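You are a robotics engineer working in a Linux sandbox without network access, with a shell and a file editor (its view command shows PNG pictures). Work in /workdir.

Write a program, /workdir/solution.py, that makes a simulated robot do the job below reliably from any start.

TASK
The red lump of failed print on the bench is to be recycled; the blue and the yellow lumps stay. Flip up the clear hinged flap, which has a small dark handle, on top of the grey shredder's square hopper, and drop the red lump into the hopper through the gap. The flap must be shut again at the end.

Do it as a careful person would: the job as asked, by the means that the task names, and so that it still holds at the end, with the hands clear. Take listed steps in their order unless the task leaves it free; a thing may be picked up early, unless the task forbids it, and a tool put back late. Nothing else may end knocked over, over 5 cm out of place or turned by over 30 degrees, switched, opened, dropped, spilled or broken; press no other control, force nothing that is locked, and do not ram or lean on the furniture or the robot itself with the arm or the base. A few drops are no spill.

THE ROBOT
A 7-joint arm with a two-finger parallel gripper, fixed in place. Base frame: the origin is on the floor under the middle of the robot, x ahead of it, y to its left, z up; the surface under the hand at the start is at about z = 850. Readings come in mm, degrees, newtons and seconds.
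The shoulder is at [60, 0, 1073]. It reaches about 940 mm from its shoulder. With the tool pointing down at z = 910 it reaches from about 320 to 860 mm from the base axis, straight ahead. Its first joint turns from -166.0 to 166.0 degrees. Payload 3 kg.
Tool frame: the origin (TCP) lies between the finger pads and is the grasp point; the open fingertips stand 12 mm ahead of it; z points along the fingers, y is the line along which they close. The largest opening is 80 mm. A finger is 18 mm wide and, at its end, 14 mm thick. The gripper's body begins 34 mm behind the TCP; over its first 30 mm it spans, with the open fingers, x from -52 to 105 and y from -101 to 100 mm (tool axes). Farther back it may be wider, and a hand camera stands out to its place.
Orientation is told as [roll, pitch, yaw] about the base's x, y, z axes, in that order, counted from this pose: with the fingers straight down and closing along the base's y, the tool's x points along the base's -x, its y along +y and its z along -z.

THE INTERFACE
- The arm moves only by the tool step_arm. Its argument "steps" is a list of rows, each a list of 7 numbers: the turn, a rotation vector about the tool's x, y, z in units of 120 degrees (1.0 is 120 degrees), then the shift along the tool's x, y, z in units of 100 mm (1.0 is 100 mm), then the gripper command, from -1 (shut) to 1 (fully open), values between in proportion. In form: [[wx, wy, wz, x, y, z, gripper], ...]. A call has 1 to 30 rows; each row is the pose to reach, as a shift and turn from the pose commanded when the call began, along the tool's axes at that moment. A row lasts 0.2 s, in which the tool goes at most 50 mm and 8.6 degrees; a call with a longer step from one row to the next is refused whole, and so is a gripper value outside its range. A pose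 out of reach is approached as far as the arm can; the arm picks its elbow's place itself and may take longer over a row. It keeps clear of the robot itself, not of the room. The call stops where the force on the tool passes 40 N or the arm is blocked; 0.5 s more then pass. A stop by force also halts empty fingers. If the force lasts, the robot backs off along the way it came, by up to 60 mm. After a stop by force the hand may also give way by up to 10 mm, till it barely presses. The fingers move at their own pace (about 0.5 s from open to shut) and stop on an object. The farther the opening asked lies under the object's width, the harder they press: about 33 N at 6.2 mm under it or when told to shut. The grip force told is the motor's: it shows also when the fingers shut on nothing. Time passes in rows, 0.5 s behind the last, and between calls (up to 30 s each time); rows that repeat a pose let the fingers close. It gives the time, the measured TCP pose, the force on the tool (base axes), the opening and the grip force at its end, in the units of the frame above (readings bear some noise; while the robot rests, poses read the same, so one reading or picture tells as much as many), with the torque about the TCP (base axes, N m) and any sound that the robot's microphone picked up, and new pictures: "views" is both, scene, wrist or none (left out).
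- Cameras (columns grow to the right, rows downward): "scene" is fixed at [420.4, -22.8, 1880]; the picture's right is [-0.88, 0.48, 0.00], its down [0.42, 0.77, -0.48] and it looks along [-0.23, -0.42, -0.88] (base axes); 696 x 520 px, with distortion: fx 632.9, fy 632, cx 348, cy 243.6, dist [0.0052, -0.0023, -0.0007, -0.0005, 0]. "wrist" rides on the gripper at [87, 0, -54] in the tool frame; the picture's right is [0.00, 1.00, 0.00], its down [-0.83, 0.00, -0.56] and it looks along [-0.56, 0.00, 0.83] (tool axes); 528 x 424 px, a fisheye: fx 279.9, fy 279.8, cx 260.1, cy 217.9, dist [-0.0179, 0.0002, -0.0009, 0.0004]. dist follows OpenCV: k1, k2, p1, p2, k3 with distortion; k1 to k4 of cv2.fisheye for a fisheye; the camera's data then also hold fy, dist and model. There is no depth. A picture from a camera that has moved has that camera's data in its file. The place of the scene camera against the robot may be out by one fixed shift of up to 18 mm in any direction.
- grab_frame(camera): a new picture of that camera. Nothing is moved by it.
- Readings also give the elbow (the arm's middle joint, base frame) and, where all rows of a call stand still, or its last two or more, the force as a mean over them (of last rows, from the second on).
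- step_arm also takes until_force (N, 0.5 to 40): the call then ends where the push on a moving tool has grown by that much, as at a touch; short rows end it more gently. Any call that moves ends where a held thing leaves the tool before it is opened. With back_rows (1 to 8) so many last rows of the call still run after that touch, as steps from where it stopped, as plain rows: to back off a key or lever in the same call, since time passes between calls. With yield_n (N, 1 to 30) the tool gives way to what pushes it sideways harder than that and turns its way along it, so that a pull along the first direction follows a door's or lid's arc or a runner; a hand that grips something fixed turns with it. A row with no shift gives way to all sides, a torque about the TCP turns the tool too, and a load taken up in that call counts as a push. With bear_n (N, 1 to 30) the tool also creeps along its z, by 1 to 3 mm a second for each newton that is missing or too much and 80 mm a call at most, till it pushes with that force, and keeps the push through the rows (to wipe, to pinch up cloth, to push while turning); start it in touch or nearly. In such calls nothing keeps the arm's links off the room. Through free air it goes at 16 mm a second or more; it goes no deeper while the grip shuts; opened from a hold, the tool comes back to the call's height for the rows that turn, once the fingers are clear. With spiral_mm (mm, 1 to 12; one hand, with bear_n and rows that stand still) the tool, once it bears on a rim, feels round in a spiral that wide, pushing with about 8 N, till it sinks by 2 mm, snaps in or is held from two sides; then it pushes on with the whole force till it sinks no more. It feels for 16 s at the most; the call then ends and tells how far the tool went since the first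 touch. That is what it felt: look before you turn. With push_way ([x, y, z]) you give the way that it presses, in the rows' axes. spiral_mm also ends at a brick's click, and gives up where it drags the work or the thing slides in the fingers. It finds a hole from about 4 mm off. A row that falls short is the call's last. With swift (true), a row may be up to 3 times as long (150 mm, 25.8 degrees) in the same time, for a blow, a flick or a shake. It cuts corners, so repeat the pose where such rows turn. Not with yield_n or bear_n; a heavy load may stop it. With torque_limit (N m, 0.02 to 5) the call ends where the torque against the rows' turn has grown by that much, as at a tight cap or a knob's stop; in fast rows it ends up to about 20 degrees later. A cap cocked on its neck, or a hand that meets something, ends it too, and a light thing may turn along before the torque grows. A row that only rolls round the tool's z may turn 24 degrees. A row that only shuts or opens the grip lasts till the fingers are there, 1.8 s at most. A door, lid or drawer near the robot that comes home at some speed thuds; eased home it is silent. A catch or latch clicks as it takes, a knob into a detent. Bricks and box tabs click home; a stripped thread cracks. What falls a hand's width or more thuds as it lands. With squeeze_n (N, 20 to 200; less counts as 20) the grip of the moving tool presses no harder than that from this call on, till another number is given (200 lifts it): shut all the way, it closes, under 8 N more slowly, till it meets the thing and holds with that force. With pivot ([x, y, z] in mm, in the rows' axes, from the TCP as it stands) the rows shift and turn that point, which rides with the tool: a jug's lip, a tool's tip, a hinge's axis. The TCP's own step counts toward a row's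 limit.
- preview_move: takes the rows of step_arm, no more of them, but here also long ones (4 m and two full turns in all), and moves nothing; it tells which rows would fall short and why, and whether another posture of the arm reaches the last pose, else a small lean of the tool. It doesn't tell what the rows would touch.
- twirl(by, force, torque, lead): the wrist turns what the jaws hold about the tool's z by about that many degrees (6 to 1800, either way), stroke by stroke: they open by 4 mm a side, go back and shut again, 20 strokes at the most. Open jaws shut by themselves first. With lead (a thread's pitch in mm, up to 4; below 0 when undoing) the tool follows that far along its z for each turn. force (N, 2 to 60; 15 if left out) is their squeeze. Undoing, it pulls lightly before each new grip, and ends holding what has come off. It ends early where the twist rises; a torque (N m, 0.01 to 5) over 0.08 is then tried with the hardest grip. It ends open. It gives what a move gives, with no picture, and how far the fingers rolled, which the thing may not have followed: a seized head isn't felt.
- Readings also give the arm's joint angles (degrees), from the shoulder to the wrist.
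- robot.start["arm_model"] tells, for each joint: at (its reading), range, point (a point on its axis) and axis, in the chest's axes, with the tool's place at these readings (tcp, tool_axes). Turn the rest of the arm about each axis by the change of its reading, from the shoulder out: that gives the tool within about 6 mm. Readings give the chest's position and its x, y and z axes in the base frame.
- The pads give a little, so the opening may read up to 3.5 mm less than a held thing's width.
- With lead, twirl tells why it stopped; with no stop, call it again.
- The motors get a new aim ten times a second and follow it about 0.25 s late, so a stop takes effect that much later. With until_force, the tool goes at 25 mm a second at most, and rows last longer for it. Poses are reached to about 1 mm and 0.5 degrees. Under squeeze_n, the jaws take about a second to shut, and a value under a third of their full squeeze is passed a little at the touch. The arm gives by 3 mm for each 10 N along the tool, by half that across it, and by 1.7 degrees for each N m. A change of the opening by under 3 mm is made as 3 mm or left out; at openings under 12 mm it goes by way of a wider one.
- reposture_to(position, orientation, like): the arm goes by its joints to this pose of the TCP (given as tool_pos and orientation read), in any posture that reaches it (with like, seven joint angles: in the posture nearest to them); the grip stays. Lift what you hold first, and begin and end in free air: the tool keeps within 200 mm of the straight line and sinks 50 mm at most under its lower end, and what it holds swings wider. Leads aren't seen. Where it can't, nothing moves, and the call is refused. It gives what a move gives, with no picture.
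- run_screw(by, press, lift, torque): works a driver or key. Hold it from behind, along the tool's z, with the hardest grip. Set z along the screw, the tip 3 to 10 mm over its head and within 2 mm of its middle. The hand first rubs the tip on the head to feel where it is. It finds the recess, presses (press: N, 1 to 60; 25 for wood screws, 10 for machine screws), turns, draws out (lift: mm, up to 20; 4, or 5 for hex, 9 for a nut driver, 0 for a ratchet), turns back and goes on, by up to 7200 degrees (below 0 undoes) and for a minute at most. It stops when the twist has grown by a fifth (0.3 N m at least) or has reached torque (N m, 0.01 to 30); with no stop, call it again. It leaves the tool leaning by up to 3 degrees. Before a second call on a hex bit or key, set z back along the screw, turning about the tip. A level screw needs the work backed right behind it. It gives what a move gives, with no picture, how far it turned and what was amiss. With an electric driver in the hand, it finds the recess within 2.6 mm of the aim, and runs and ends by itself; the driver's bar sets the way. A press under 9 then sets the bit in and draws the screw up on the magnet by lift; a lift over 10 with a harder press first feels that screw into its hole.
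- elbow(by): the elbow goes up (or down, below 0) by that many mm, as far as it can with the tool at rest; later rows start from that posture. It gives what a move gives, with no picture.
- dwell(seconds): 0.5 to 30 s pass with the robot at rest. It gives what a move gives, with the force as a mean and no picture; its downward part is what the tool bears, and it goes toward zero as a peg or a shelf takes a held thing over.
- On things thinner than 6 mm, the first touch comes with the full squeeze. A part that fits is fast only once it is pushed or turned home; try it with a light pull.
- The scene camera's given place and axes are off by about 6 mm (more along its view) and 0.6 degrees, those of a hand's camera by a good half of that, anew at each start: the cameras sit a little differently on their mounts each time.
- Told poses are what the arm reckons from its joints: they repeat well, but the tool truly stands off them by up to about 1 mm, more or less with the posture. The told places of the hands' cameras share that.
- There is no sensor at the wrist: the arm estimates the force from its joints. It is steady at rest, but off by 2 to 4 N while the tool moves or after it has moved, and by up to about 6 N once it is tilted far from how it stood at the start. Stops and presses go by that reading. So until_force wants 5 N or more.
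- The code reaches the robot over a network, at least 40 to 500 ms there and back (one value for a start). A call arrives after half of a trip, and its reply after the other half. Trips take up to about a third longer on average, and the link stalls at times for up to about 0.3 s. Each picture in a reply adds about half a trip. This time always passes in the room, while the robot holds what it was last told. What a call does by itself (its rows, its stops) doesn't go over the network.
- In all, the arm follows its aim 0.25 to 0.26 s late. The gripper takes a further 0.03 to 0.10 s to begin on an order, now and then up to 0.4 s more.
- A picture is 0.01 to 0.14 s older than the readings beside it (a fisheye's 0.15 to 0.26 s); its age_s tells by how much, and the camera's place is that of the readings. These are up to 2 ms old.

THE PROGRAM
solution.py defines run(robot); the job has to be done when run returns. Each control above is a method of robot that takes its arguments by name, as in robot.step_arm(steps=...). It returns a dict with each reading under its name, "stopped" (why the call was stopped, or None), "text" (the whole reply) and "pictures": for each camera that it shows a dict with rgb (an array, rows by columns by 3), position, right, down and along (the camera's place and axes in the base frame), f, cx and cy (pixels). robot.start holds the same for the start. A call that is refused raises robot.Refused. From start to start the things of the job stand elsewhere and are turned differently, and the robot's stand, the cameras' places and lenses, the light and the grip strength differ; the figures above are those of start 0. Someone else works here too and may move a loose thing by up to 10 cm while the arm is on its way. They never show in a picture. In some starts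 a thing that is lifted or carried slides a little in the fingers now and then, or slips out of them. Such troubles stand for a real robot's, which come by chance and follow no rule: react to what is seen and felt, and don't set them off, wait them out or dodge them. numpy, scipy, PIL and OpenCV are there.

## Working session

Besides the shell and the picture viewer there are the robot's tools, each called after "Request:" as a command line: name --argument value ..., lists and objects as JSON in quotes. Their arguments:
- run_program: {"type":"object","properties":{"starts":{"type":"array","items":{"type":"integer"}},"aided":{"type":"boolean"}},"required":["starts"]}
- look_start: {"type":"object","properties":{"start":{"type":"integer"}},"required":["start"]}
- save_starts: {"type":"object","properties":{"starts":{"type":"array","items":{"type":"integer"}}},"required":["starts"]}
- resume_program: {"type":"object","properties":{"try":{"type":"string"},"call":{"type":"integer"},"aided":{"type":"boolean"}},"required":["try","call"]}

Start 0 reads:
t: 0.0
tool_pos: [3.0, -445.8, 1357.7]
orientation: [0.0, 0.0, 0.0]
ft_force: [0.0, 0.0, 0.0]
torque: [0.0, 0.0, 0.0]
finger_gap: 80.0
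grasp_force: 0.0
joint angles: [-94.8, -13.8, -2.0, 91.0, -0.5, 102.7, -96.8]
elbow: [57.1, -4.0, 1399.9]
chest position: [-0.1, -0.1, 1073.0]
chest axes: [[1.0, 0.0, 0.0], [0.0, 1.0, 0.0], [0.0, 0.0, 1.0]]
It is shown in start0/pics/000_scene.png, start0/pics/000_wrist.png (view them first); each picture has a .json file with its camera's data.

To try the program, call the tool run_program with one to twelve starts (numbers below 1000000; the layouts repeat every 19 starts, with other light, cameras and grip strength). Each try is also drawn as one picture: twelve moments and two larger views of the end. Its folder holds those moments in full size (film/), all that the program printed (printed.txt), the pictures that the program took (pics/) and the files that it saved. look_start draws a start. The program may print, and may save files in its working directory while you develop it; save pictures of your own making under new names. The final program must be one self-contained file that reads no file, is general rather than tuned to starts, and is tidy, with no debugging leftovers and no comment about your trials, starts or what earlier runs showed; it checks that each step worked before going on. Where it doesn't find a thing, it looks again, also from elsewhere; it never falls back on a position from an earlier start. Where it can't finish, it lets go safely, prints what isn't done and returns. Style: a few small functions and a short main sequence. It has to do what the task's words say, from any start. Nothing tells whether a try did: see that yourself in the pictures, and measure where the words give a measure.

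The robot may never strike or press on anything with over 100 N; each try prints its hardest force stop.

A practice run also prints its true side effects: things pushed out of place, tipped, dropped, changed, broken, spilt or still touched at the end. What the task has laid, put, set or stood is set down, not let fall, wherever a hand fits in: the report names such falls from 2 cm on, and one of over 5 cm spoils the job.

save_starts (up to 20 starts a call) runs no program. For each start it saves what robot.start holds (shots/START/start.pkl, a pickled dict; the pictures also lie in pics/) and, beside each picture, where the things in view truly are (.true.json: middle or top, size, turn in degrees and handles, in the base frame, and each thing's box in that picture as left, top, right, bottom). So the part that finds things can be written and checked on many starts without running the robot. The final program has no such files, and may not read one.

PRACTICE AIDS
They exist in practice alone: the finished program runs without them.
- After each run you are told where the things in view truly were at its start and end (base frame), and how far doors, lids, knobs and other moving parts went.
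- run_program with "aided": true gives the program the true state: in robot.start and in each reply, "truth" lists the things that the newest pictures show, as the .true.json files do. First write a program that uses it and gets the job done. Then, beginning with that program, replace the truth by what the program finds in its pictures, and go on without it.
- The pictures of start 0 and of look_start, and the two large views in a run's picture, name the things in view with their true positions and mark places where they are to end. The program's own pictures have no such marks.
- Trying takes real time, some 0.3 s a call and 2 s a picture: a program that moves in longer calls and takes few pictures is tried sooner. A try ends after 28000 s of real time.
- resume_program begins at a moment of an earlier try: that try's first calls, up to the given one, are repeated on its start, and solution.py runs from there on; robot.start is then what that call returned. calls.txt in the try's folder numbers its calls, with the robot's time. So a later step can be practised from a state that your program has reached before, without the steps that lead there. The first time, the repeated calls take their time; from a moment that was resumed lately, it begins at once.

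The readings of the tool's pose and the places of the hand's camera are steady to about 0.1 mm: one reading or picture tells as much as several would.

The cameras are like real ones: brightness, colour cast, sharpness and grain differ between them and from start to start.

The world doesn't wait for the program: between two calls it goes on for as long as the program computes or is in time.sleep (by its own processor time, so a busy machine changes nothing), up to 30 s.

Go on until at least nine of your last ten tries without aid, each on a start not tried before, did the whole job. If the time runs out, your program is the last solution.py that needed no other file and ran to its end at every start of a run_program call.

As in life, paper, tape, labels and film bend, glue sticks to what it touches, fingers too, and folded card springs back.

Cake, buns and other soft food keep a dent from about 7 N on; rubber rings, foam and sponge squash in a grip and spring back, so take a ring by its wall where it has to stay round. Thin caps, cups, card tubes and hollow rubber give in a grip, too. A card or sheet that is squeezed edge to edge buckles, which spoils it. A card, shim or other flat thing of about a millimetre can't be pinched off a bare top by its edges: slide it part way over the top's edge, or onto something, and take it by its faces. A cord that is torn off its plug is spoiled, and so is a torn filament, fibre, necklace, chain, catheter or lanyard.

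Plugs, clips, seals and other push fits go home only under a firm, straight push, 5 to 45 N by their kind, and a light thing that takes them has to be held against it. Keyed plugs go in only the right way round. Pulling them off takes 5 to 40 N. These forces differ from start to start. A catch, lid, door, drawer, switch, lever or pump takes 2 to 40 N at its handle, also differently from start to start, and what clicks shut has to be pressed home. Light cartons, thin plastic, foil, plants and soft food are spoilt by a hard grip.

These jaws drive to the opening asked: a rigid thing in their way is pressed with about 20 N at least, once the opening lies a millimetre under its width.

```bash
cd /workdir; ls -laR . | head -50; cat start0/pics/*.json; nproc; python3 -c "import cv2, scipy, numpy; print(cv2.__version__, scipy.__version__, numpy.__version__)"
```

```text
.:
total 16
drwxr-xr-x  4 agent agent 4096 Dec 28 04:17 .
drwxr-xr-x 22 root  root  4096 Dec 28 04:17 ..
drwxr-xr-x  2 agent agent 4096 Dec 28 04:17 pics
drwxr-xr-x  3 agent agent 4096 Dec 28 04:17 start0

./pics:
total 8
drwxr-xr-x 2 agent agent 4096 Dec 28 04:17 .
drwxr-xr-x 4 agent agent 4096 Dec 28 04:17 ..

./start0:
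total 12
drwxr-xr-x 3 agent agent 4096 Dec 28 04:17 .
drwxr-xr-x 4 agent agent 4096 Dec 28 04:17 ..
drwxr-xr-x 2 agent agent 4096 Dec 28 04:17 pics

./start0/pics:
total 840
drwxr-xr-x 2 agent agent   4096 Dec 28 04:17 .
drwxr-xr-x 3 agent agent   4096 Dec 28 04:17 ..
-rw-r--r-- 1 agent agent    274 Jan  1  1970 000_scene.json
-rw-r--r-- 1 agent agent 525786 Jan  1  1970 000_scene.png
-rw-r--r-- 1 agent agent    268 Jan  1  1970 000_wrist.json
-rw-r--r-- 1 agent agent 312382 Jan  1  1970 000_wrist.png
{"position": [420.4, -22.8, 1880.0], "right": [-0.8757, 0.4829, 0.0], "down": [0.425, 0.7705, -0.4751], "along": [-0.2295, -0.416, -0.8799], "f": 632.9, "cx": 348.0, "cy": 243.6, "fy": 632.0, "dist": [0.0052, -0.0023, -0.0007, -0.0005, 0], "model": "radial", "age_s": 0.025}{"position": [-83.7, -445.4, 1410.9], "right": [-0.0014, 1.0, -0.001], "down": [0.8267, 0.0018, 0.5626], "along": [0.5626, -0.0, -0.8267], "f": 279.9, "cx": 260.1, "cy": 217.9, "fy": 279.8, "dist": [-0.0179, 0.0002, -0.0009, 0.0004], "model": "fisheye", "age_s": 0.21}2
4.12.0 1.16.1 2.3.5
```

View /workdir/start0/pics/000_scene.png

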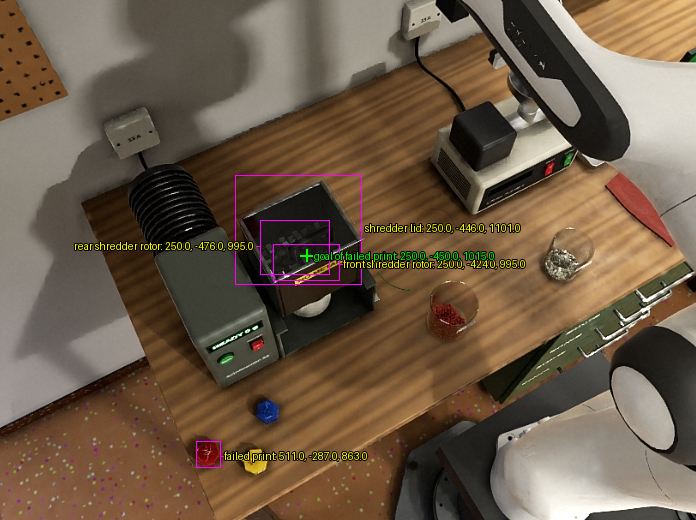

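View /workdir/start0/pics/000_wrist.png

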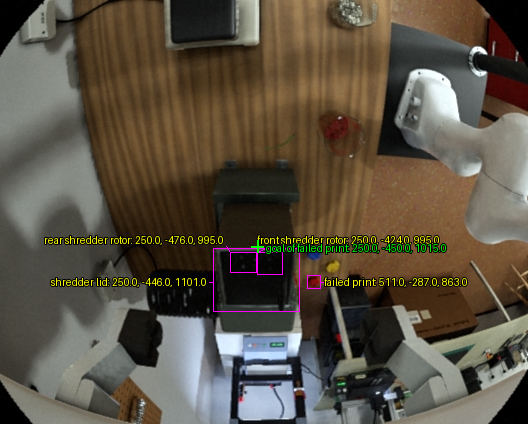

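Request:
save_starts --starts '[0,1,2,3,4,5,6,7,8,9,10,11,12,13,14,15,16,17,18]'

```text
shots/0: start.pkl, pics/000_scene.true.json, pics/000_wrist.true.json
shots/1: start.pkl, pics/000_scene.true.json, pics/000_wrist.true.json
shots/2: start.pkl, pics/000_scene.true.json, pics/000_wrist.true.json
shots/3: start.pkl, pics/000_scene.true.json, pics/000_wrist.true.json
shots/4: start.pkl, pics/000_scene.true.json, pics/000_wrist.true.json
shots/5: start.pkl, pics/000_scene.true.json, pics/000_wrist.true.json
shots/6: start.pkl, pics/000_scene.true.json, pics/000_wrist.true.json
shots/7: start.pkl, pics/000_scene.true.json, pics/000_wrist.true.json
shots/8: start.pkl, pics/000_scene.true.json, pics/000_wrist.true.json
shots/9: start.pkl, pics/000_scene.true.json, pics/000_wrist.true.json
shots/10: start.pkl, pics/000_scene.true.json, pics/000_wrist.true.json
shots/11: start.pkl, pics/000_scene.true.json, pics/000_wrist.true.json
shots/12: start.pkl, pics/000_scene.true.json, pics/000_wrist.true.json
shots/13: start.pkl, pics/000_scene.true.json, pics/000_wrist.true.json
shots/14: start.pkl, pics/000_scene.true.json, pics/000_wrist.true.json
shots/15: start.pkl, pics/000_scene.true.json, pics/000_wrist.true.json
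shots/16: start.pkl, pics/000_scene.true.json, pics/000_wrist.true.json
shots/17: start.pkl, pics/000_scene.true.json, pics/000_wrist.true.json
shots/18: start.pkl, pics/000_scene.true.json, pics/000_wrist.true.json
```

Request:
look_start --start 1

```text
t: 0.0
tool_pos: [435.9, -68.4, 1406.1]
orientation: [0.0, -0.1, 0.1]
ft_force: [0.0, 0.0, 0.0]
torque: [0.0, 0.0, 0.0]
finger_gap: 79.9
grasp_force: 0.1
joint angles: [-1.7, -20.9, -5.9, 89.6, -2.2, 111.1, -8.1]
elbow: [24.1, -7.0, 1397.9]
chest position: [-0.0, 0.0, 1073.0]
chest axes: [[1.0, 0.0, 0.0], [0.0, 1.0, 0.0], [0.0, 0.0, 1.0]]
pictures: runs/002_start1/pics/000_scene.png, runs/002_start1/pics/000_wrist.png
```

```bash
cd /workdir; cat shots/0/pics/000_scene.true.json; echo; cat shots/0/pics/000_wrist.true.json; echo; ls shots/0/pics; python3 -c "
import pickle
d=pickle.load(open('shots/0/start.pkl','rb'))
for k,v in d.items():
    if k=='pictures':
        for c,p in v.items(): print(c,{a:(b if a!='rgb' else b.shape) for a,b in p.items()})
    else: print(k,v)
"
```

```text
{"time_s": 0.0, "things": [{"name": "failed print", "centre": [511.0, -287.0, 863.0], "size": [36.0, 31.0, 27.0], "yaw": 126.0, "tilt": 0, "foot_top_z": [850.0, 877.0], "box": [196, 441, 220, 467]}, {"name": "shredder hopper", "top": [250.0, -450.0, 1015.0], "size": [120.0, 100.0], "yaw": 180.0}, {"name": "shredder lid", "centre": [250.0, -446.0, 1101.0], "handles": [[250.0, -410.0, 1131.0]], "moves": "turns", "axis": [1.0, 0.0, 0.0], "pivot": [250.0, -516.0, 1100.0], "now": -0.0, "shut_open": [0.0, 100.0], "box": [235, 175, 361, 284]}, {"name": "front shredder rotor", "centre": [250.0, -424.0, 995.0], "moves": "turns", "axis": [1.0, 0.0, 0.0], "pivot": [250.0, -424.0, 995.0], "now": 0.0, "shut_open": [0.0, 360.0], "box": [273, 244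, 339, 280]}, {"name": "rear shredder rotor", "centre": [250.0, -476.0, 995.0], "moves": "turns", "axis": [-1.0, 0.0, 0.0], "pivot": [250.0, -476.0, 995.0], "now": 0.0, "shut_open": [0.0, 360.0], "box": [260, 220, 329, 274]}]}
{"time_s": 0.0, "things": [{"name": "failed print", "centre": [511.0, -287.0, 863.0], "size": [36.0, 31.0, 27.0], "yaw": 126.0, "tilt": 0, "foot_top_z": [850.0, 877.0], "box": [307, 275, 320, 288]}, {"name": "shredder hopper", "top": [250.0, -450.0, 1015.0], "size": [120.0, 100.0], "yaw": 180.0}, {"name": "shredder lid", "centre": [250.0, -446.0, 1101.0], "handles": [[250.0, -410.0, 1131.0]], "moves": "turns", "axis": [1.0, 0.0, 0.0], "pivot": [250.0, -516.0, 1100.0], "now": -0.0, "shut_open": [0.0, 100.0], "box": [213, 248, 299, 311]}, {"name": "front shredder rotor", "centre": [250.0, -424.0, 995.0], "moves": "turns", "axis": [1.0, 0.0, 0.0], "pivot": [250.0, -424.0, 995.0], "now": 0.0, "shut_open": [0.0, 360.0], "box": [257, 252, 282, 274]}, {"name": "rear shredder rotor", "centre": [250.0, -476.0, 995.0], "moves": "turns", "axis": [-1.0, 0.0, 0.0], "pivot": [250.0, -476.0, 995.0], "now": 0.0, "shut_open": [0.0, 360.0], "box": [230, 252, 256, 272]}]}
000_scene.json
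000_scene.png
000_scene.true.json
000_wrist.json
000_wrist.png
000_wrist.true.json
stopped None
text t: 0.0
tool_pos: [3.0, -445.8, 1357.7]
orientation: [0.0, 0.0, 0.0]
ft_force: [0.0, 0.0, 0.0]
torque: [0.0, 0.0, 0.0]
finger_gap: 80.0
grasp_force: 0.0
joint angles: [-94.8, -13.8, -2.0, 91.0, -0.5, 102.7, -96.8]
elbow: [57.1, -4.0, 1399.9]
chest position: [-0.1, -0.1, 1073.0]
chest axes: [[1.0, 0.0, 0.0], [0.0, 1.0, 0.0], [0.0, 0.0, 1.0]]
t 0.0
tool_pos [3.0, -445.8, 1357.7]
orientation [0.0, 0.0, 0.0]
ft_force [0.0, 0.0, 0.0]
torque [0.0, 0.0, 0.0]
finger_gap 80.0
grasp_force 0.0
joint angles [-94.8, -13.8, -2.0, 91.0, -0.5, 102.7, -96.8]
elbow [57.1, -4.0, 1399.9]
chest position [-0.1, -0.1, 1073.0]
chest axes [[1.0, 0.0, 0.0], [0.0, 1.0, 0.0], [0.0, 0.0, 1.0]]
scene {'position': array([ 420.4,  -22.8, 1880. ]), 'right': array([-0.8757,  0.4829,  0.    ]), 'down': array([ 0.425 ,  0.7705, -0.4751]), 'along': array([-0.2295, -0.416 , -0.8799]), 'f': 632.9, 'cx': 348.0, 'cy': 243.6, 'fy': 632.0, 'dist': array([ 0.0052, -0.0023, -0.0007, -0.0005,  0.    ]), 'model': 'radial', 'age_s': 0.025, 'rgb': (520, 696, 3)}
wrist {'position': array([ -83.7, -445.4, 1410.9]), 'right': array([-0.0014,  1.    , -0.001 ]), 'down': array([0.8267, 0.0018, 0.5626]), 'along': array([ 0.5626, -0.    , -0.8267]), 'f': 279.9, 'cx': 260.1, 'cy': 217.9, 'fy': 279.8, 'dist': array([-0.0179,  0.0002, -0.0009,  0.0004]), 'model': 'fisheye', 'age_s': 0.21, 'rgb': (424, 528, 3)}
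arm_model {'at': [-94.81, -13.79, -1.97, 91.05, -0.5, 102.69, -96.84], 'range': [[-164.0, 164.0], [-99.0, 99.0], [-164.0, 164.0], [6.0, 174.0], [-164.0, 164.0], [-33.0, 179.0], [-209.0, 119.0]], 'point': [[60.0, 0.0, 0.0], [60.0, 0.0, 0.0], [66.3, 75.1, 306.9], [56.8, -4.5, 326.5], [13.7, -358.2, 491.7], [13.7, -358.2, 491.7], [3.2, -445.7, 384.7]], 'axis': [[0.0, 0.0, 1.0], [0.9965, -0.0839, 0.0], [0.02, 0.2375, 0.9712], [0.9931, -0.1171, 0.0082], [-0.116, -0.9685, 0.2205], [0.9929, -0.119, -0.0003], [-0.0004, -0.0008, -1.0]], 'slides': [False, False, False, False, False, False, False], 'tcp': [3.1, -445.8, 284.7], 'tool_axes': [[-1.0, -0.0001, 0.0004], [-0.0001, 1.0, -0.0008], [-0.0004, -0.0008, -1.0]]}
```

View /workdir/runs/002_start1/pics/000_scene.png

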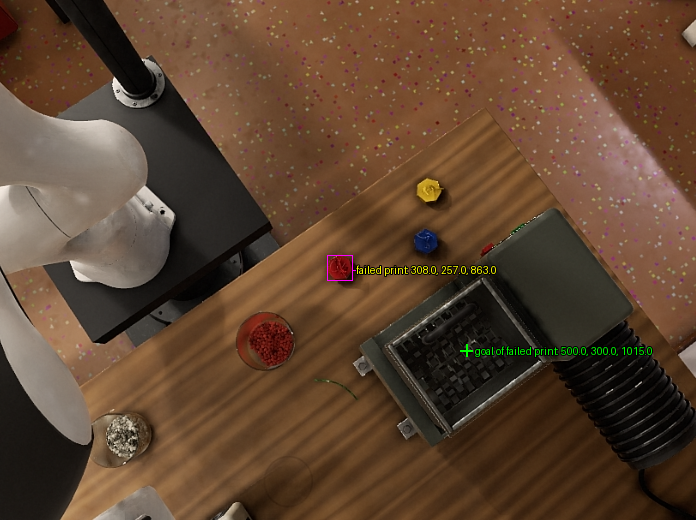

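View /workdir/runs/002_start1/pics/000_wrist.png

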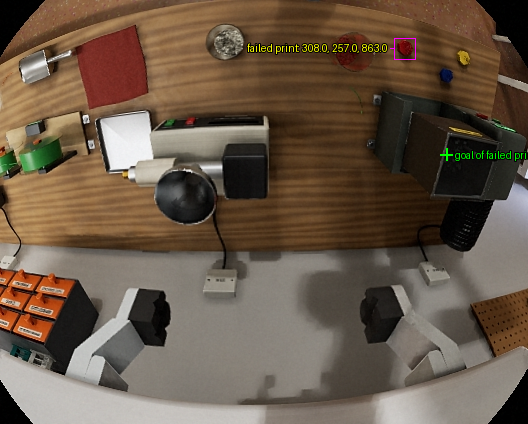

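```bash
cd /workdir; cat > tools.py <<'E'
import pickle, json, numpy as np, cv2
def load(s):
    d=pickle.load(open(f'shots/{s}/start.pkl','rb'))
    t={}
    for c in ('scene','wrist'):
        for th in json.load(open(f'shots/{s}/pics/000_{c}.true.json'))['things']:
            t.setdefault(th['name'],th)
    return d,t
def montage(ims,cols,path):
    h=max(i.shape[0] for i in ims); w=max(i.shape[1] for i in ims)
    rows=(len(ims)+cols-1)//cols
    M=np.zeros((rows*h,cols*w,3),np.uint8)
    for k,i in enumerate(ims):
        M[k//cols*h:k//cols*h+i.shape[0],k%cols*w:k%cols*w+i.shape[1]]=i
    cv2.imwrite(path,M[...,::-1])
E
python3 -c "
from tools import *
S=[];W=[]
for s in range(19):
    d,t=load(s)
    print(s,d['tool_pos'],d['orientation'],'cam',d['pictures']['scene']['position'],round(d['pictures']['scene']['f']),d['pictures']['scene']['rgb'].shape,d['pictures']['wrist']['rgb'].shape,d['chest position'])
    for n in ('failed print','shredder hopper','shredder lid'):
        if n in t: print('    ',{k:v for k,v in t[n].items() if k not in('box','moves','tilt')})
    for c,L in (('scene',S),('wrist',W)):
        i=d['pictures'][c]['rgb'].copy(); cv2.putText(i,str(s),(10,30),0,1,(0,255,0),2); L.append(i)
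for k in range(0,19,6): montage(S[k:k+6],3,f'pics/scene{k}.png')
for k in range(0,19,12): montage(W[k:k+12],4,f'pics/wrist{k}.png')
"
```

```text
0 [3.0, -445.8, 1357.7] [0.0, 0.0, 0.0] cam [ 420.4  -22.8 1880. ] 633 (520, 696, 3) (424, 528, 3) [-0.1, -0.1, 1073.0]
     {'name': 'failed print', 'centre': [511.0, -287.0, 863.0], 'size': [36.0, 31.0, 27.0], 'yaw': 126.0, 'foot_top_z': [850.0, 877.0]}
     {'name': 'shredder hopper', 'top': [250.0, -450.0, 1015.0], 'size': [120.0, 100.0], 'yaw': 180.0}
     {'name': 'shredder lid', 'centre': [250.0, -446.0, 1101.0], 'handles': [[250.0, -410.0, 1131.0]], 'axis': [1.0, 0.0, 0.0], 'pivot': [250.0, -516.0, 1100.0], 'now': -0.0, 'shut_open': [0.0, 100.0]}
1 [435.9, -68.4, 1406.1] [0.0, -0.1, 0.1] cam [ 438.   166.9 1926.9] 734 (520, 696, 3) (424, 528, 3) [-0.0, 0.0, 1073.0]
     {'name': 'failed print', 'centre': [308.0, 257.0, 863.0], 'size': [36.0, 31.0, 27.0], 'yaw': -35.0, 'foot_top_z': [850.0, 877.0]}
     {'name': 'shredder hopper', 'top': [500.0, 300.0, 1015.0], 'size': [120.0, 100.0], 'yaw': -90.0}
2 [367.5, 109.7, 1342.4] [0.0, 0.0, 0.0] cam [  73.   336.2 1879.2] 734 (520, 696, 3) (424, 528, 3) [-0.1, -0.1, 1073.0]
     {'name': 'failed print', 'centre': [243.0, 208.0, 863.0], 'size': [36.0, 31.0, 27.0], 'yaw': 106.0, 'foot_top_z': [850.0, 877.0]}
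     {'name': 'shredder hopper', 'top': [450.0, 300.0, 1015.0], 'size': [120.0, 100.0], 'yaw': -90.0}
     {'name': 'shredder lid', 'centre': [446.0, 300.0, 1101.0], 'handles': [[410.0, 300.0, 1131.0]], 'axis': [0.0, 1.0, 0.0], 'pivot': [516.0, 300.0, 1100.0], 'now': -0.0, 'shut_open': [0.0, 100.0]}
3 [456.3, 120.3, 1412.3] [0.0, 0.0, 0.0] cam [ 721.9  357.6 1888. ] 556 (520, 696, 3) (424, 528, 3) [0.0, 0.1, 1072.8]
     {'name': 'failed print', 'centre': [632.0, 404.0, 863.0], 'size': [36.0, 31.0, 27.0], 'yaw': 61.0, 'foot_top_z': [850.0, 877.0]}
     {'name': 'shredder hopper', 'top': [350.0, 600.0, 1015.0], 'size': [120.0, 100.0], 'yaw': 0.0}
4 [184.4, -366.9, 1405.1] [0.0, 0.0, 0.1] cam [ 414.9  -71.2 1931.2] 734 (520, 696, 3) (424, 528, 3) [0.1, -0.1, 1073.0]
     {'name': 'failed print', 'centre': [192.0, -239.0, 863.0], 'size': [36.0, 31.0, 27.0], 'yaw': -76.0, 'foot_top_z': [850.0, 877.0]}
     {'name': 'shredder hopper', 'top': [530.0, -177.0, 1015.0], 'size': [120.0, 100.0], 'yaw': -135.0}
5 [-83.9, 325.0, 1308.7] [0.0, 0.0, 0.0] cam [ -66.9  417.7 1901.3] 734 (520, 696, 3) (424, 528, 3) [0.1, 0.2, 1073.1]
     {'name': 'failed print', 'centre': [45.0, 727.0, 863.0], 'size': [36.0, 31.0, 27.0], 'yaw': -107.0, 'foot_top_z': [850.0, 877.0]}
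     {'name': 'shredder hopper', 'top': [177.0, 742.0, 1015.0], 'size': [120.0, 100.0], 'yaw': -45.0}
6 [290.7, 379.7, 1342.7] [0.0, 0.0, 0.0] cam [ 394.8  -43.3 1845.1] 734 (520, 696, 3) (424, 528, 3) [-0.1, 0.0, 1073.1]
     {'name': 'failed print', 'centre': [276.0, 221.0, 863.0], 'size': [36.0, 31.0, 27.0], 'yaw': -24.0, 'foot_top_z': [850.0, 877.0]}
     {'name': 'shredder hopper', 'top': [450.0, 300.0, 1015.0], 'size': [120.0, 100.0], 'yaw': -90.0}
     {'name': 'shredder lid', 'centre': [446.0, 300.0, 1101.0], 'handles': [[410.0, 300.0, 1131.0]], 'axis': [0.0, 1.0, 0.0], 'pivot': [516.0, 300.0, 1100.0], 'now': -0.0, 'shut_open': [0.0, 100.0]}
7 [127.8, 437.9, 1390.9] [0.1, 0.1, 0.1] cam [ 420.2  252.5 1884.1] 734 (520, 696, 3) (424, 528, 3) [0.1, -0.0, 1072.9]
     {'name': 'failed print', 'centre': [327.0, 466.0, 863.0], 'size': [36.0, 31.0, 27.0], 'yaw': -98.0, 'foot_top_z': [850.0, 877.0]}
     {'name': 'shredder hopper', 'top': [500.0, 550.0, 1015.0], 'size': [120.0, 100.0], 'yaw': -90.0}
8 [340.4, 274.7, 1394.5] [-0.2, 0.1, 0.1] cam [ 356.8  114.6 1890.2] 734 (520, 696, 3) (424, 528, 3) [-0.0, -0.1, 1073.0]
     {'name': 'failed print', 'centre': [275.0, 250.0, 863.0], 'size': [36.0, 31.0, 27.0], 'yaw': 82.0, 'foot_top_z': [850.0, 877.0]}
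     {'name': 'shredder hopper', 'top': [450.0, 300.0, 1015.0], 'size': [120.0, 100.0], 'yaw': -90.0}
     {'name': 'shredder lid', 'centre': [446.0, 300.0, 1101.0], 'handles': [[410.0, 300.0, 1131.0]], 'axis': [0.0, 1.0, 0.0], 'pivot': [516.0, 300.0, 1100.0], 'now': -0.0, 'shut_open': [0.0, 100.0]}
9 [180.6, 376.2, 1351.7] [-0.1, 0.0, -0.1] cam [ 296.3   -8.1 1872.9] 734 (520, 696, 3) (424, 528, 3) [0.0, -0.1, 1073.0]
     {'name': 'failed print', 'centre': [257.0, 301.0, 863.0], 'size': [36.0, 31.0, 27.0], 'yaw': -70.0, 'foot_top_z': [850.0, 877.0]}
     {'name': 'shredder hopper', 'top': [500.0, 250.0, 1015.0], 'size': [120.0, 100.0], 'yaw': -90.0}
     {'name': 'shredder lid', 'centre': [496.0, 250.0, 1101.0], 'handles': [[460.0, 250.0, 1131.0]], 'axis': [0.0, 1.0, 0.0], 'pivot': [566.0, 250.0, 1100.0], 'now': -0.0, 'shut_open': [0.0, 100.0]}
10 [364.5, 238.2, 1341.9] [0.0, 0.0, 0.0] cam [-2.0000e-01  6.4050e+02  1.8792e+03] 601 (520, 696, 3) (424, 528, 3) [0.0, -0.1, 1073.1]
     {'name': 'failed print', 'centre': [345.0, 597.0, 863.0], 'size': [36.0, 31.0, 27.0], 'yaw': 49.0, 'foot_top_z': [850.0, 877.0]}
     {'name': 'shredder hopper', 'top': [106.0, 672.0, 1015.0], 'size': [120.0, 100.0], 'yaw': 45.0}
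11 [266.5, 405.1, 1390.3] [0.0, 0.0, 0.0] cam [ 246.7   27.7 1859.6] 713 (520, 696, 3) (424, 528, 3) [-0.1, -0.1, 1072.9]
     {'name': 'failed print', 'centre': [296.0, 237.0, 863.0], 'size': [36.0, 31.0, 27.0], 'yaw': 141.0, 'foot_top_z': [850.0, 877.0]}
     {'name': 'shredder hopper', 'top': [450.0, 300.0, 1015.0], 'size': [120.0, 100.0], 'yaw': -90.0}
     {'name': 'shredder lid', 'centre': [446.0, 300.0, 1101.0], 'handles': [[410.0, 300.0, 1131.0]], 'axis': [0.0, 1.0, 0.0], 'pivot': [516.0, 300.0, 1100.0], 'now': -0.0, 'shut_open': [0.0, 100.0]}
12 [312.7, 280.6, 1331.2] [0.0, 0.0, 0.0] cam [ 199.2  631.5 1841.5] 665 (520, 696, 3) (424, 528, 3) [0.2, -0.0, 1072.9]
     {'name': 'failed print', 'centre': [360.0, 579.0, 863.0], 'size': [36.0, 31.0, 27.0], 'yaw': -48.0, 'foot_top_z': [850.0, 877.0]}
     {'name': 'shredder hopper', 'top': [601.0, 460.0, 1015.0], 'size': [120.0, 100.0], 'yaw': -45.0}
     {'name': 'shredder lid', 'centre': [598.0, 456.0, 1101.0], 'handles': [[573.0, 431.0, 1131.0]], 'axis': [-0.71, 0.71, 0.0], 'pivot': [648.0, 506.0, 1100.0], 'now': -0.0, 'shut_open': [0.0, 100.0]}
13 [185.9, 427.0, 1367.3] [0.1, 0.0, 0.0] cam [  34.1  221.8 2242.5] 734 (520, 696, 3) (424, 528, 3) [-0.1, -0.1, 1073.1]
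     {'name': 'failed print', 'centre': [197.0, 259.0, 863.0], 'size': [36.0, 31.0, 27.0], 'yaw': -155.0, 'foot_top_z': [850.0, 877.0]}
     {'name': 'shredder lid', 'centre': [446.0, 300.0, 1101.0], 'handles': [[410.0, 300.0, 1131.0]], 'axis': [0.0, 1.0, 0.0], 'pivot': [516.0, 300.0, 1100.0], 'now': -0.0, 'shut_open': [0.0, 100.0]}
14 [202.0, 418.3, 1311.1] [-0.1, 0.0, 0.0] cam [ 285.   313.8 1883.7] 734 (520, 696, 3) (424, 528, 3) [-0.1, -0.1, 1073.0]
     {'name': 'failed print', 'centre': [299.0, 395.0, 863.0], 'size': [36.0, 31.0, 27.0], 'yaw': -22.0, 'foot_top_z': [850.0, 877.0]}
     {'name': 'shredder hopper', 'top': [450.0, 250.0, 1015.0], 'size': [120.0, 100.0], 'yaw': -90.0}
     {'name': 'shredder lid', 'centre': [446.0, 250.0, 1101.0], 'handles': [[410.0, 250.0, 1131.0]], 'axis': [0.0, 1.0, 0.0], 'pivot': [516.0, 250.0, 1100.0], 'now': -0.0, 'shut_open': [0.0, 100.0]}
15 [459.4, -145.6, 1313.1] [0.0, 0.0, 0.0] cam [ 609.3  475.2 1616.8] 692 (520, 696, 3) (424, 528, 3) [-0.1, 0.0, 1073.0]
     {'name': 'failed print', 'centre': [444.0, -48.0, 863.0], 'size': [36.0, 31.0, 27.0], 'yaw': 115.0, 'foot_top_z': [850.0, 877.0]}
     {'name': 'shredder hopper', 'top': [530.0, -106.0, 1015.0], 'size': [120.0, 100.0], 'yaw': -135.0}
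     {'name': 'shredder lid', 'centre': [527.0, -103.0, 1101.0], 'handles': [[502.0, -78.0, 1131.0]], 'axis': [0.71, 0.71, 0.0], 'pivot': [577.0, -153.0, 1100.0], 'now': -0.0, 'shut_open': [0.0, 100.0]}
16 [402.3, -117.7, 1317.9] [0.0, 0.0, 0.1] cam [ 284.   265.6 1924.1] 703 (520, 696, 3) (424, 528, 3) [0.1, -0.1, 1073.0]
     {'name': 'failed print', 'centre': [570.0, 460.0, 863.0], 'size': [36.0, 31.0, 27.0], 'yaw': -11.0, 'foot_top_z': [850.0, 877.0]}
17 [449.7, 46.0, 1335.0] [0.0, 0.0, 0.0] cam [ 333.6  223.2 2286.2] 734 (520, 696, 3) (424, 528, 3) [-0.0, 0.1, 1073.1]
     {'name': 'failed print', 'centre': [607.0, 484.0, 863.0], 'size': [36.0, 31.0, 27.0], 'yaw': 16.0, 'foot_top_z': [850.0, 877.0]}
     {'name': 'shredder hopper', 'top': [318.0, 530.0, 1015.0], 'size': [120.0, 100.0], 'yaw': 45.0}
18 [447.7, 248.3, 1377.2] [0.0, 0.0, 0.0] cam [ 483.2  222.1 1921.2] 734 (520, 696, 3) (424, 528, 3) [0.1, -0.0, 1072.9]
     {'name': 'failed print', 'centre': [620.0, 313.0, 863.0], 'size': [36.0, 31.0, 27.0], 'yaw': -63.0, 'foot_top_z': [850.0, 877.0]}
     {'name': 'shredder hopper', 'top': [350.0, 500.0, 1015.0], 'size': [120.0, 100.0], 'yaw': 0.0}
     {'name': 'shredder lid', 'centre': [350.0, 496.0, 1101.0], 'handles': [[350.0, 460.0, 1131.0]], 'axis': [-1.0, 0.0, 0.0], 'pivot': [350.0, 566.0, 1100.0], 'now': -0.0, 'shut_open': [0.0, 100.0]}
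```

View /workdir/pics/scene0.png

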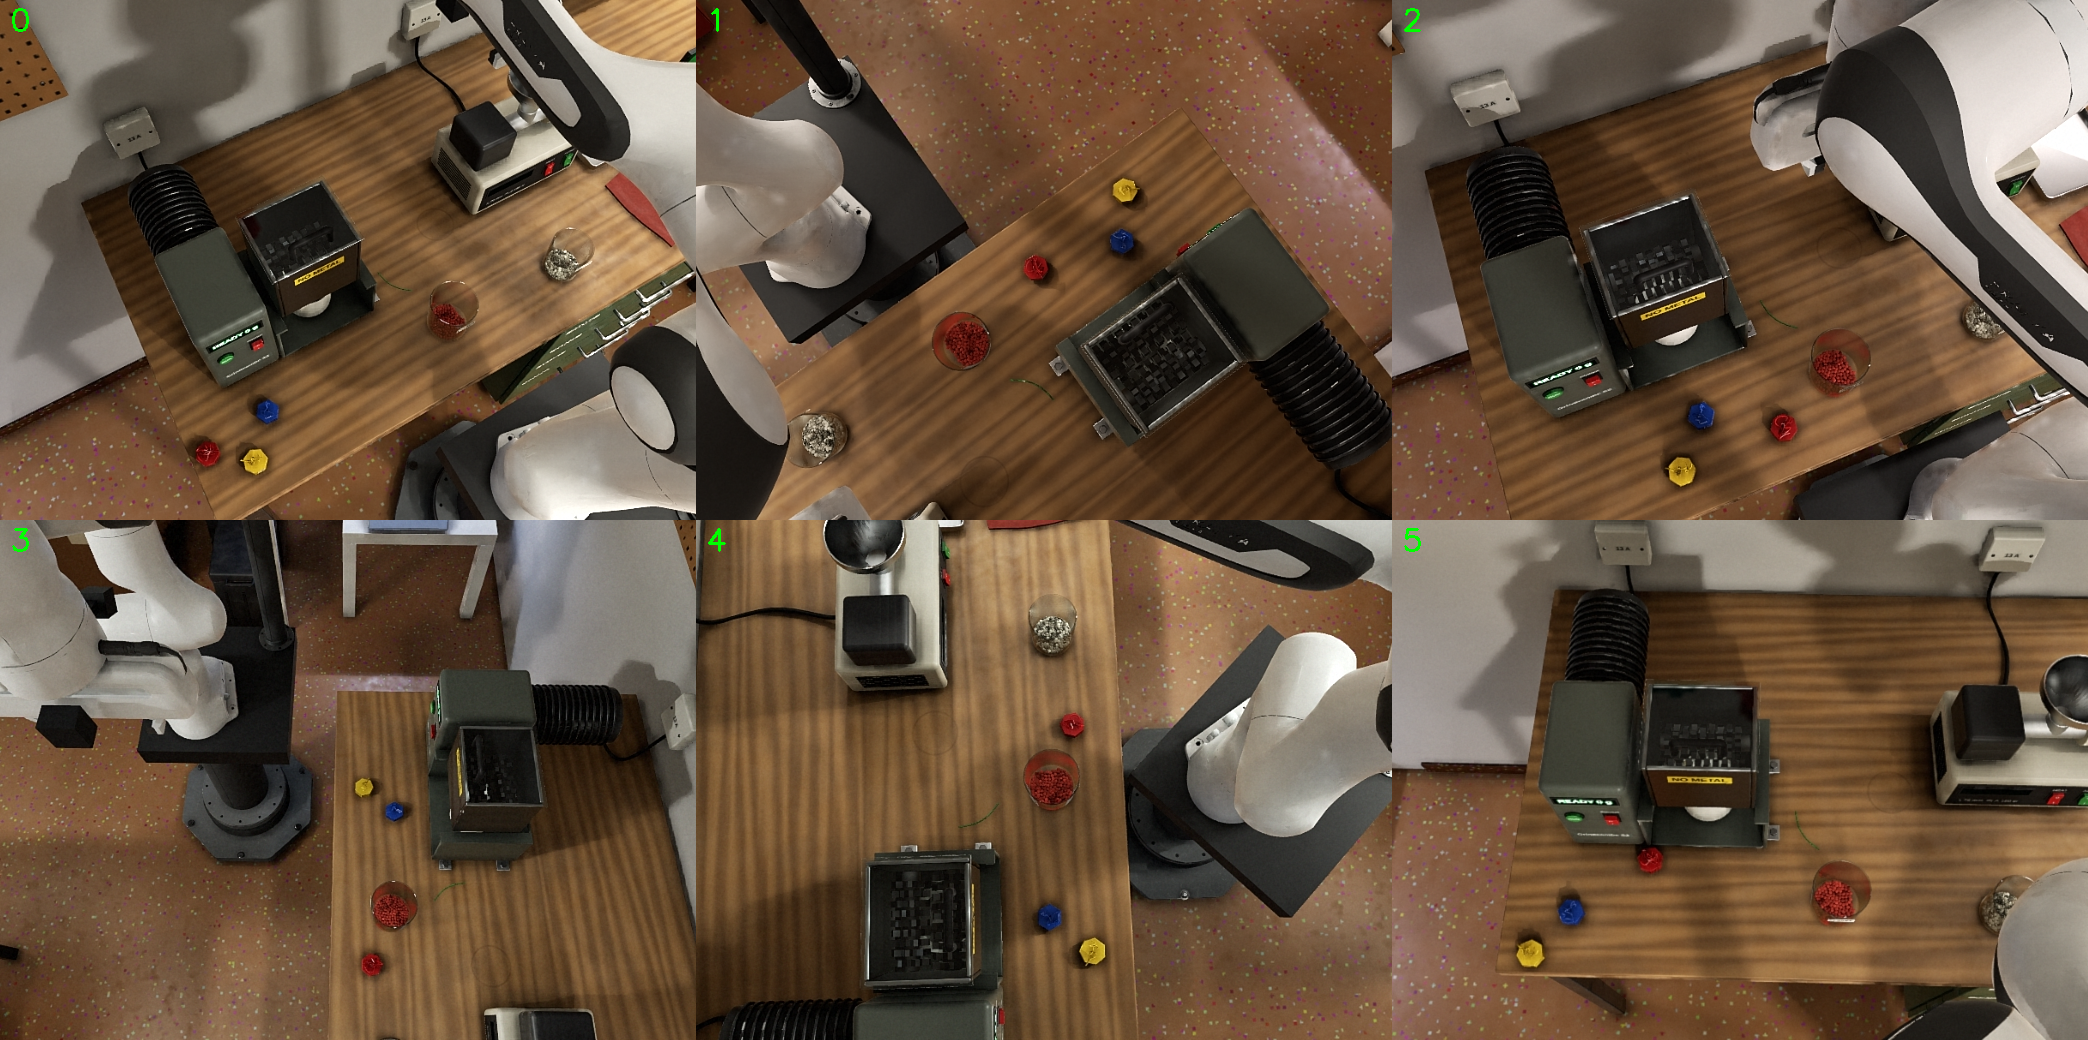

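View /workdir/pics/scene6.png

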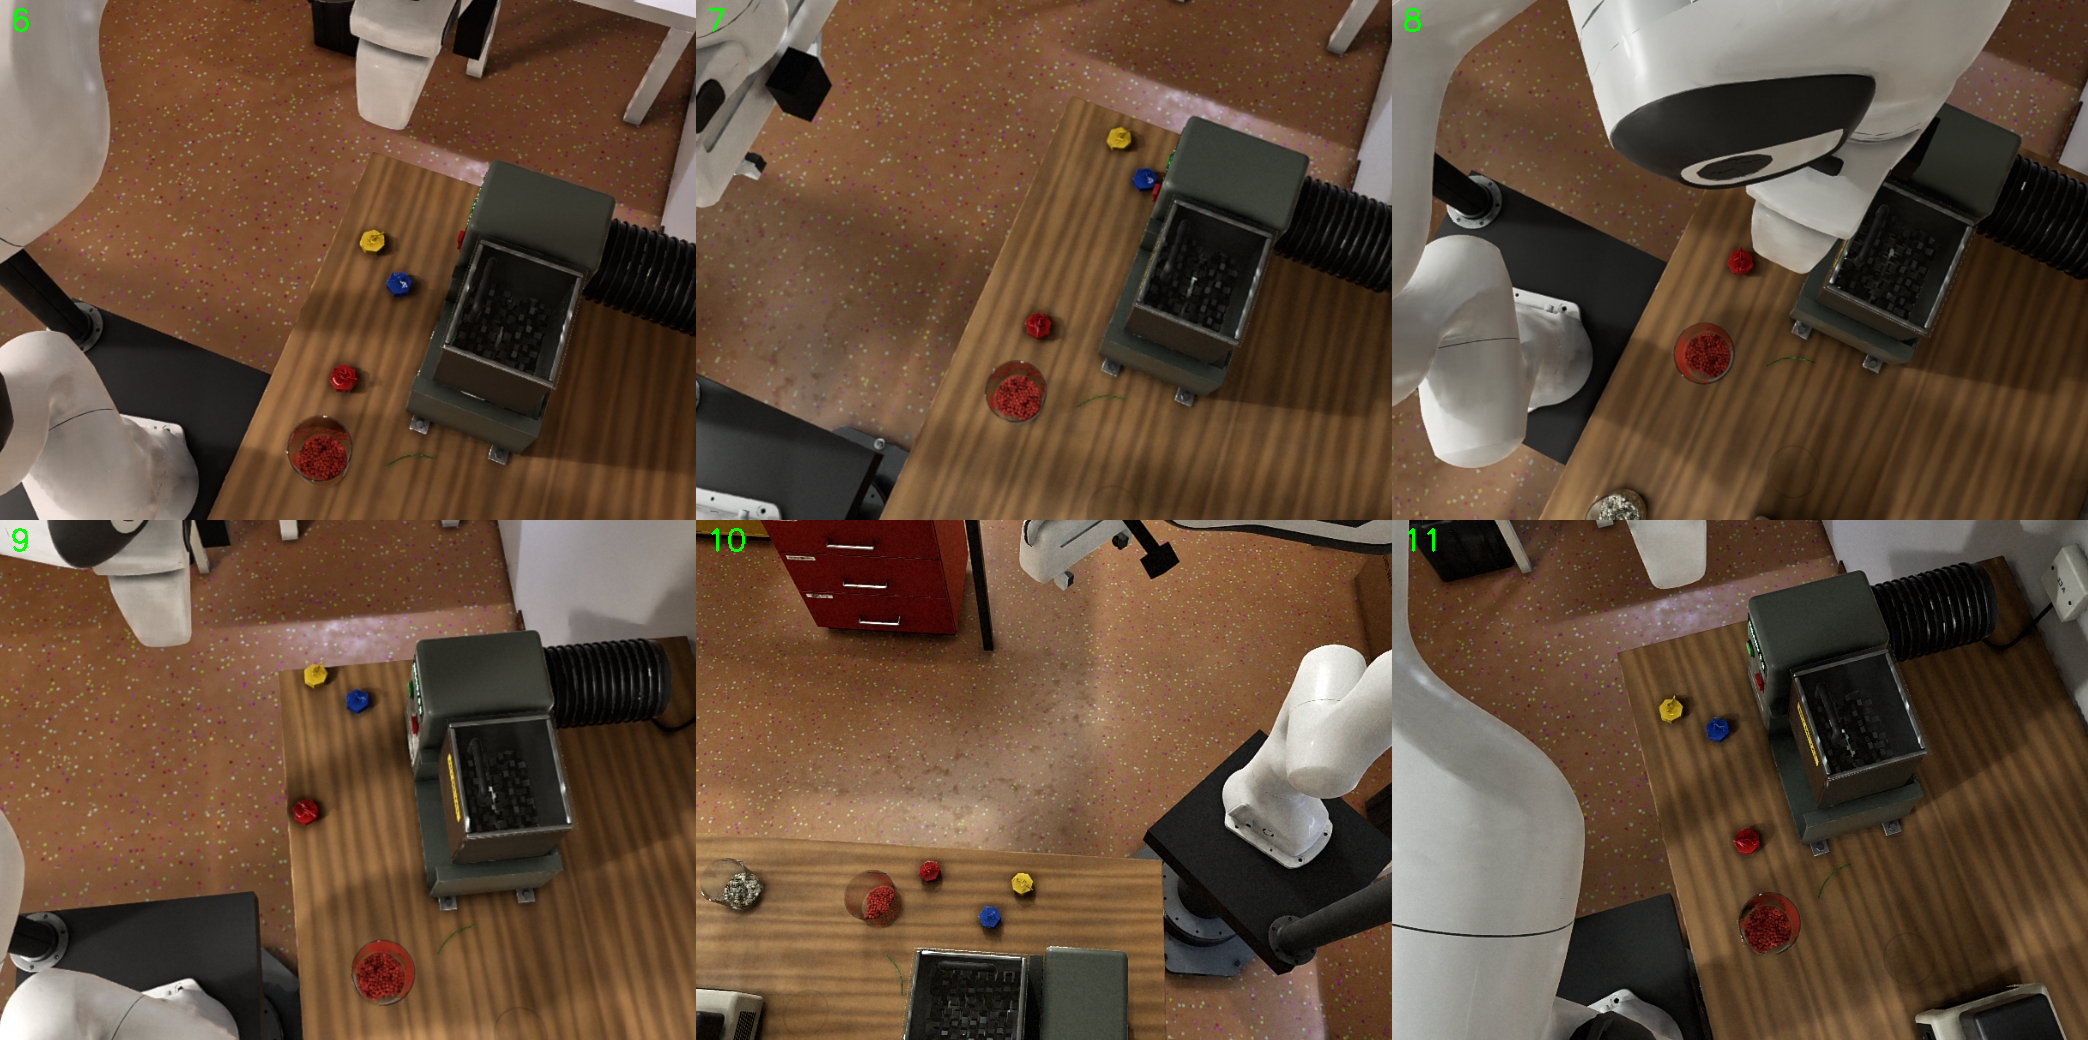

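View /workdir/pics/scene12.png

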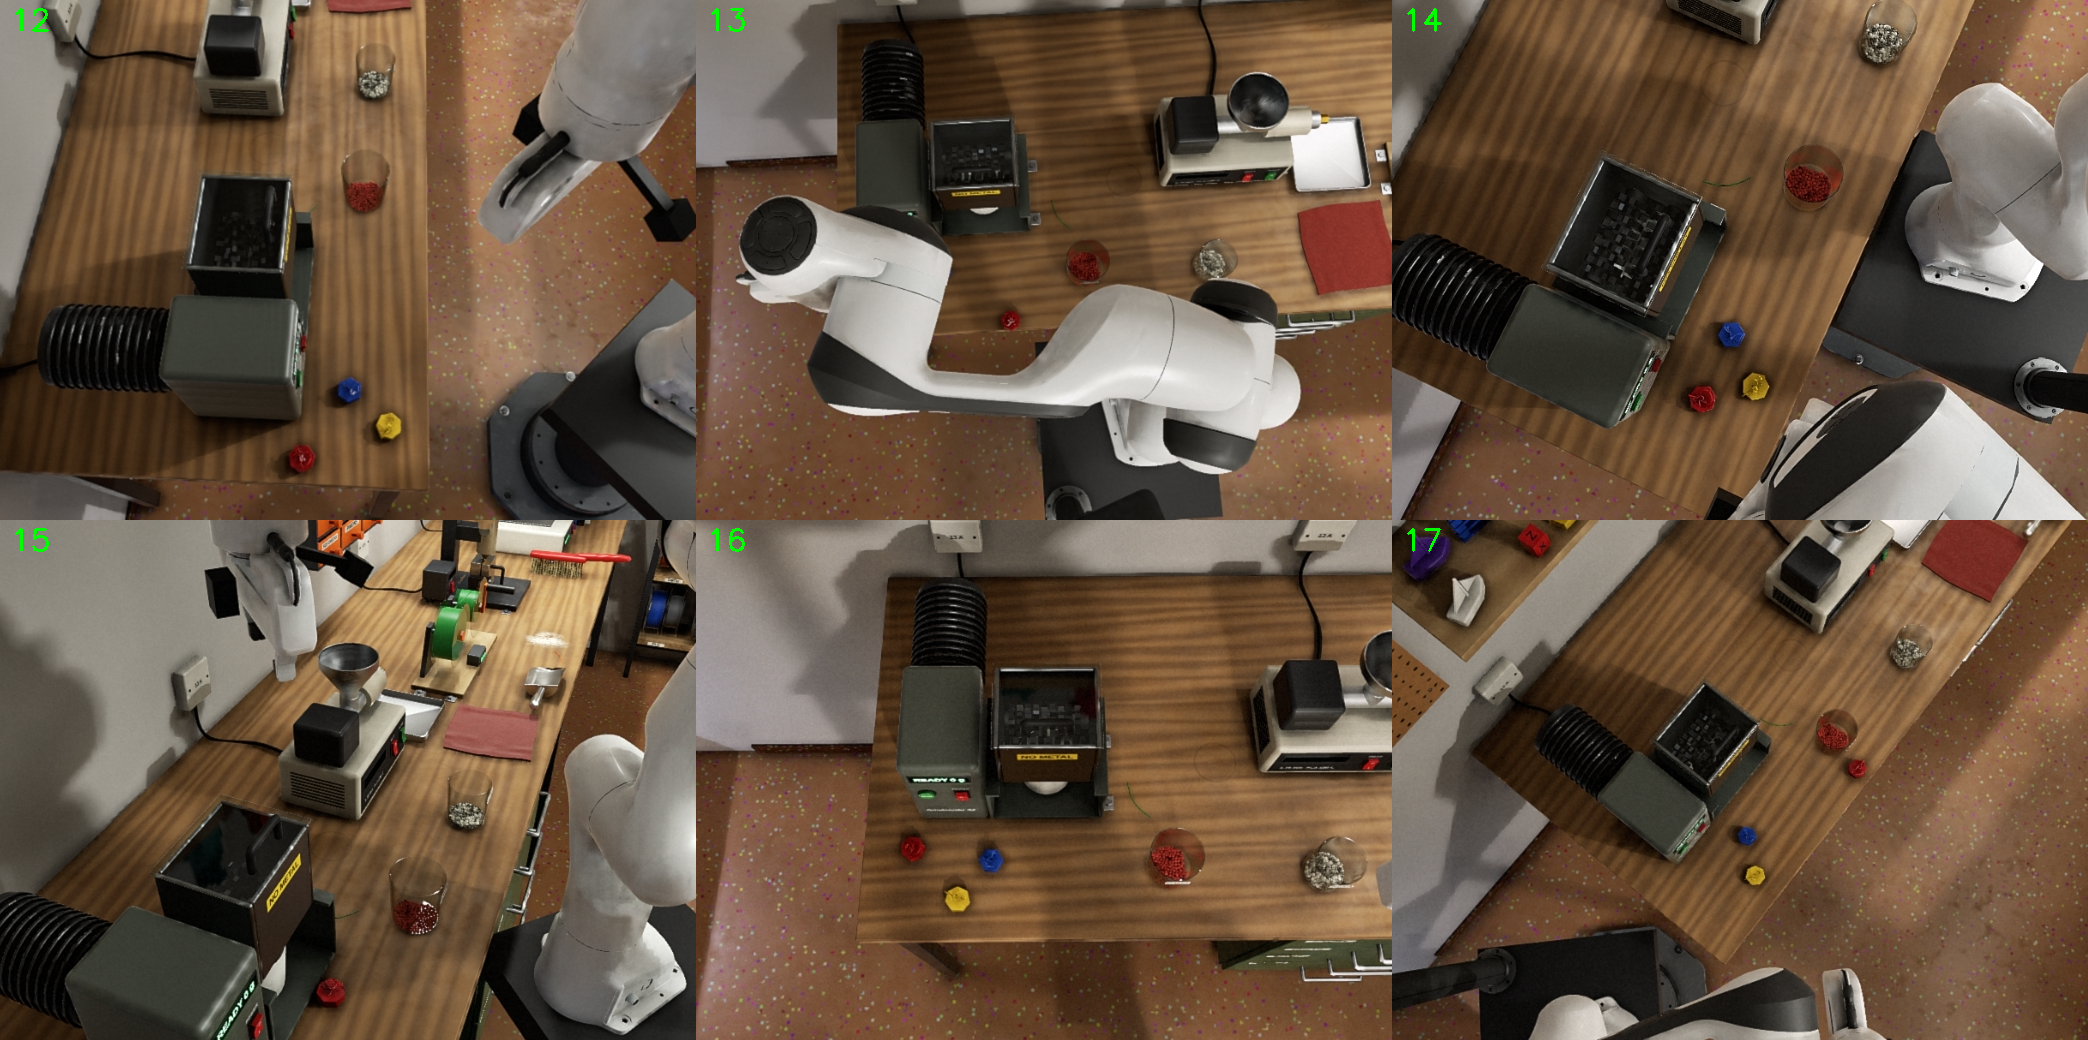

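```bash
cd /workdir; python3 -c "
from tools import *
L=[]
for s,(x,y) in ((15,(240,360)),(2,(265,260)),(9,(505,260)),(14,(235,240)),(16,(345,210)),(6,(510,320))):
    d,t=load(s)
    i=d['pictures']['scene']['rgb'][y-100:y+100,x-100:x+100]
    i=(255*(i/255.)**0.55).astype(np.uint8)
    L.append(cv2.resize(i,None,fx=3.3,fy=3.3,interpolation=cv2.INTER_CUBIC))
montage(L,3,'pics/zoom.png')
"
```

```text
(no output)
```

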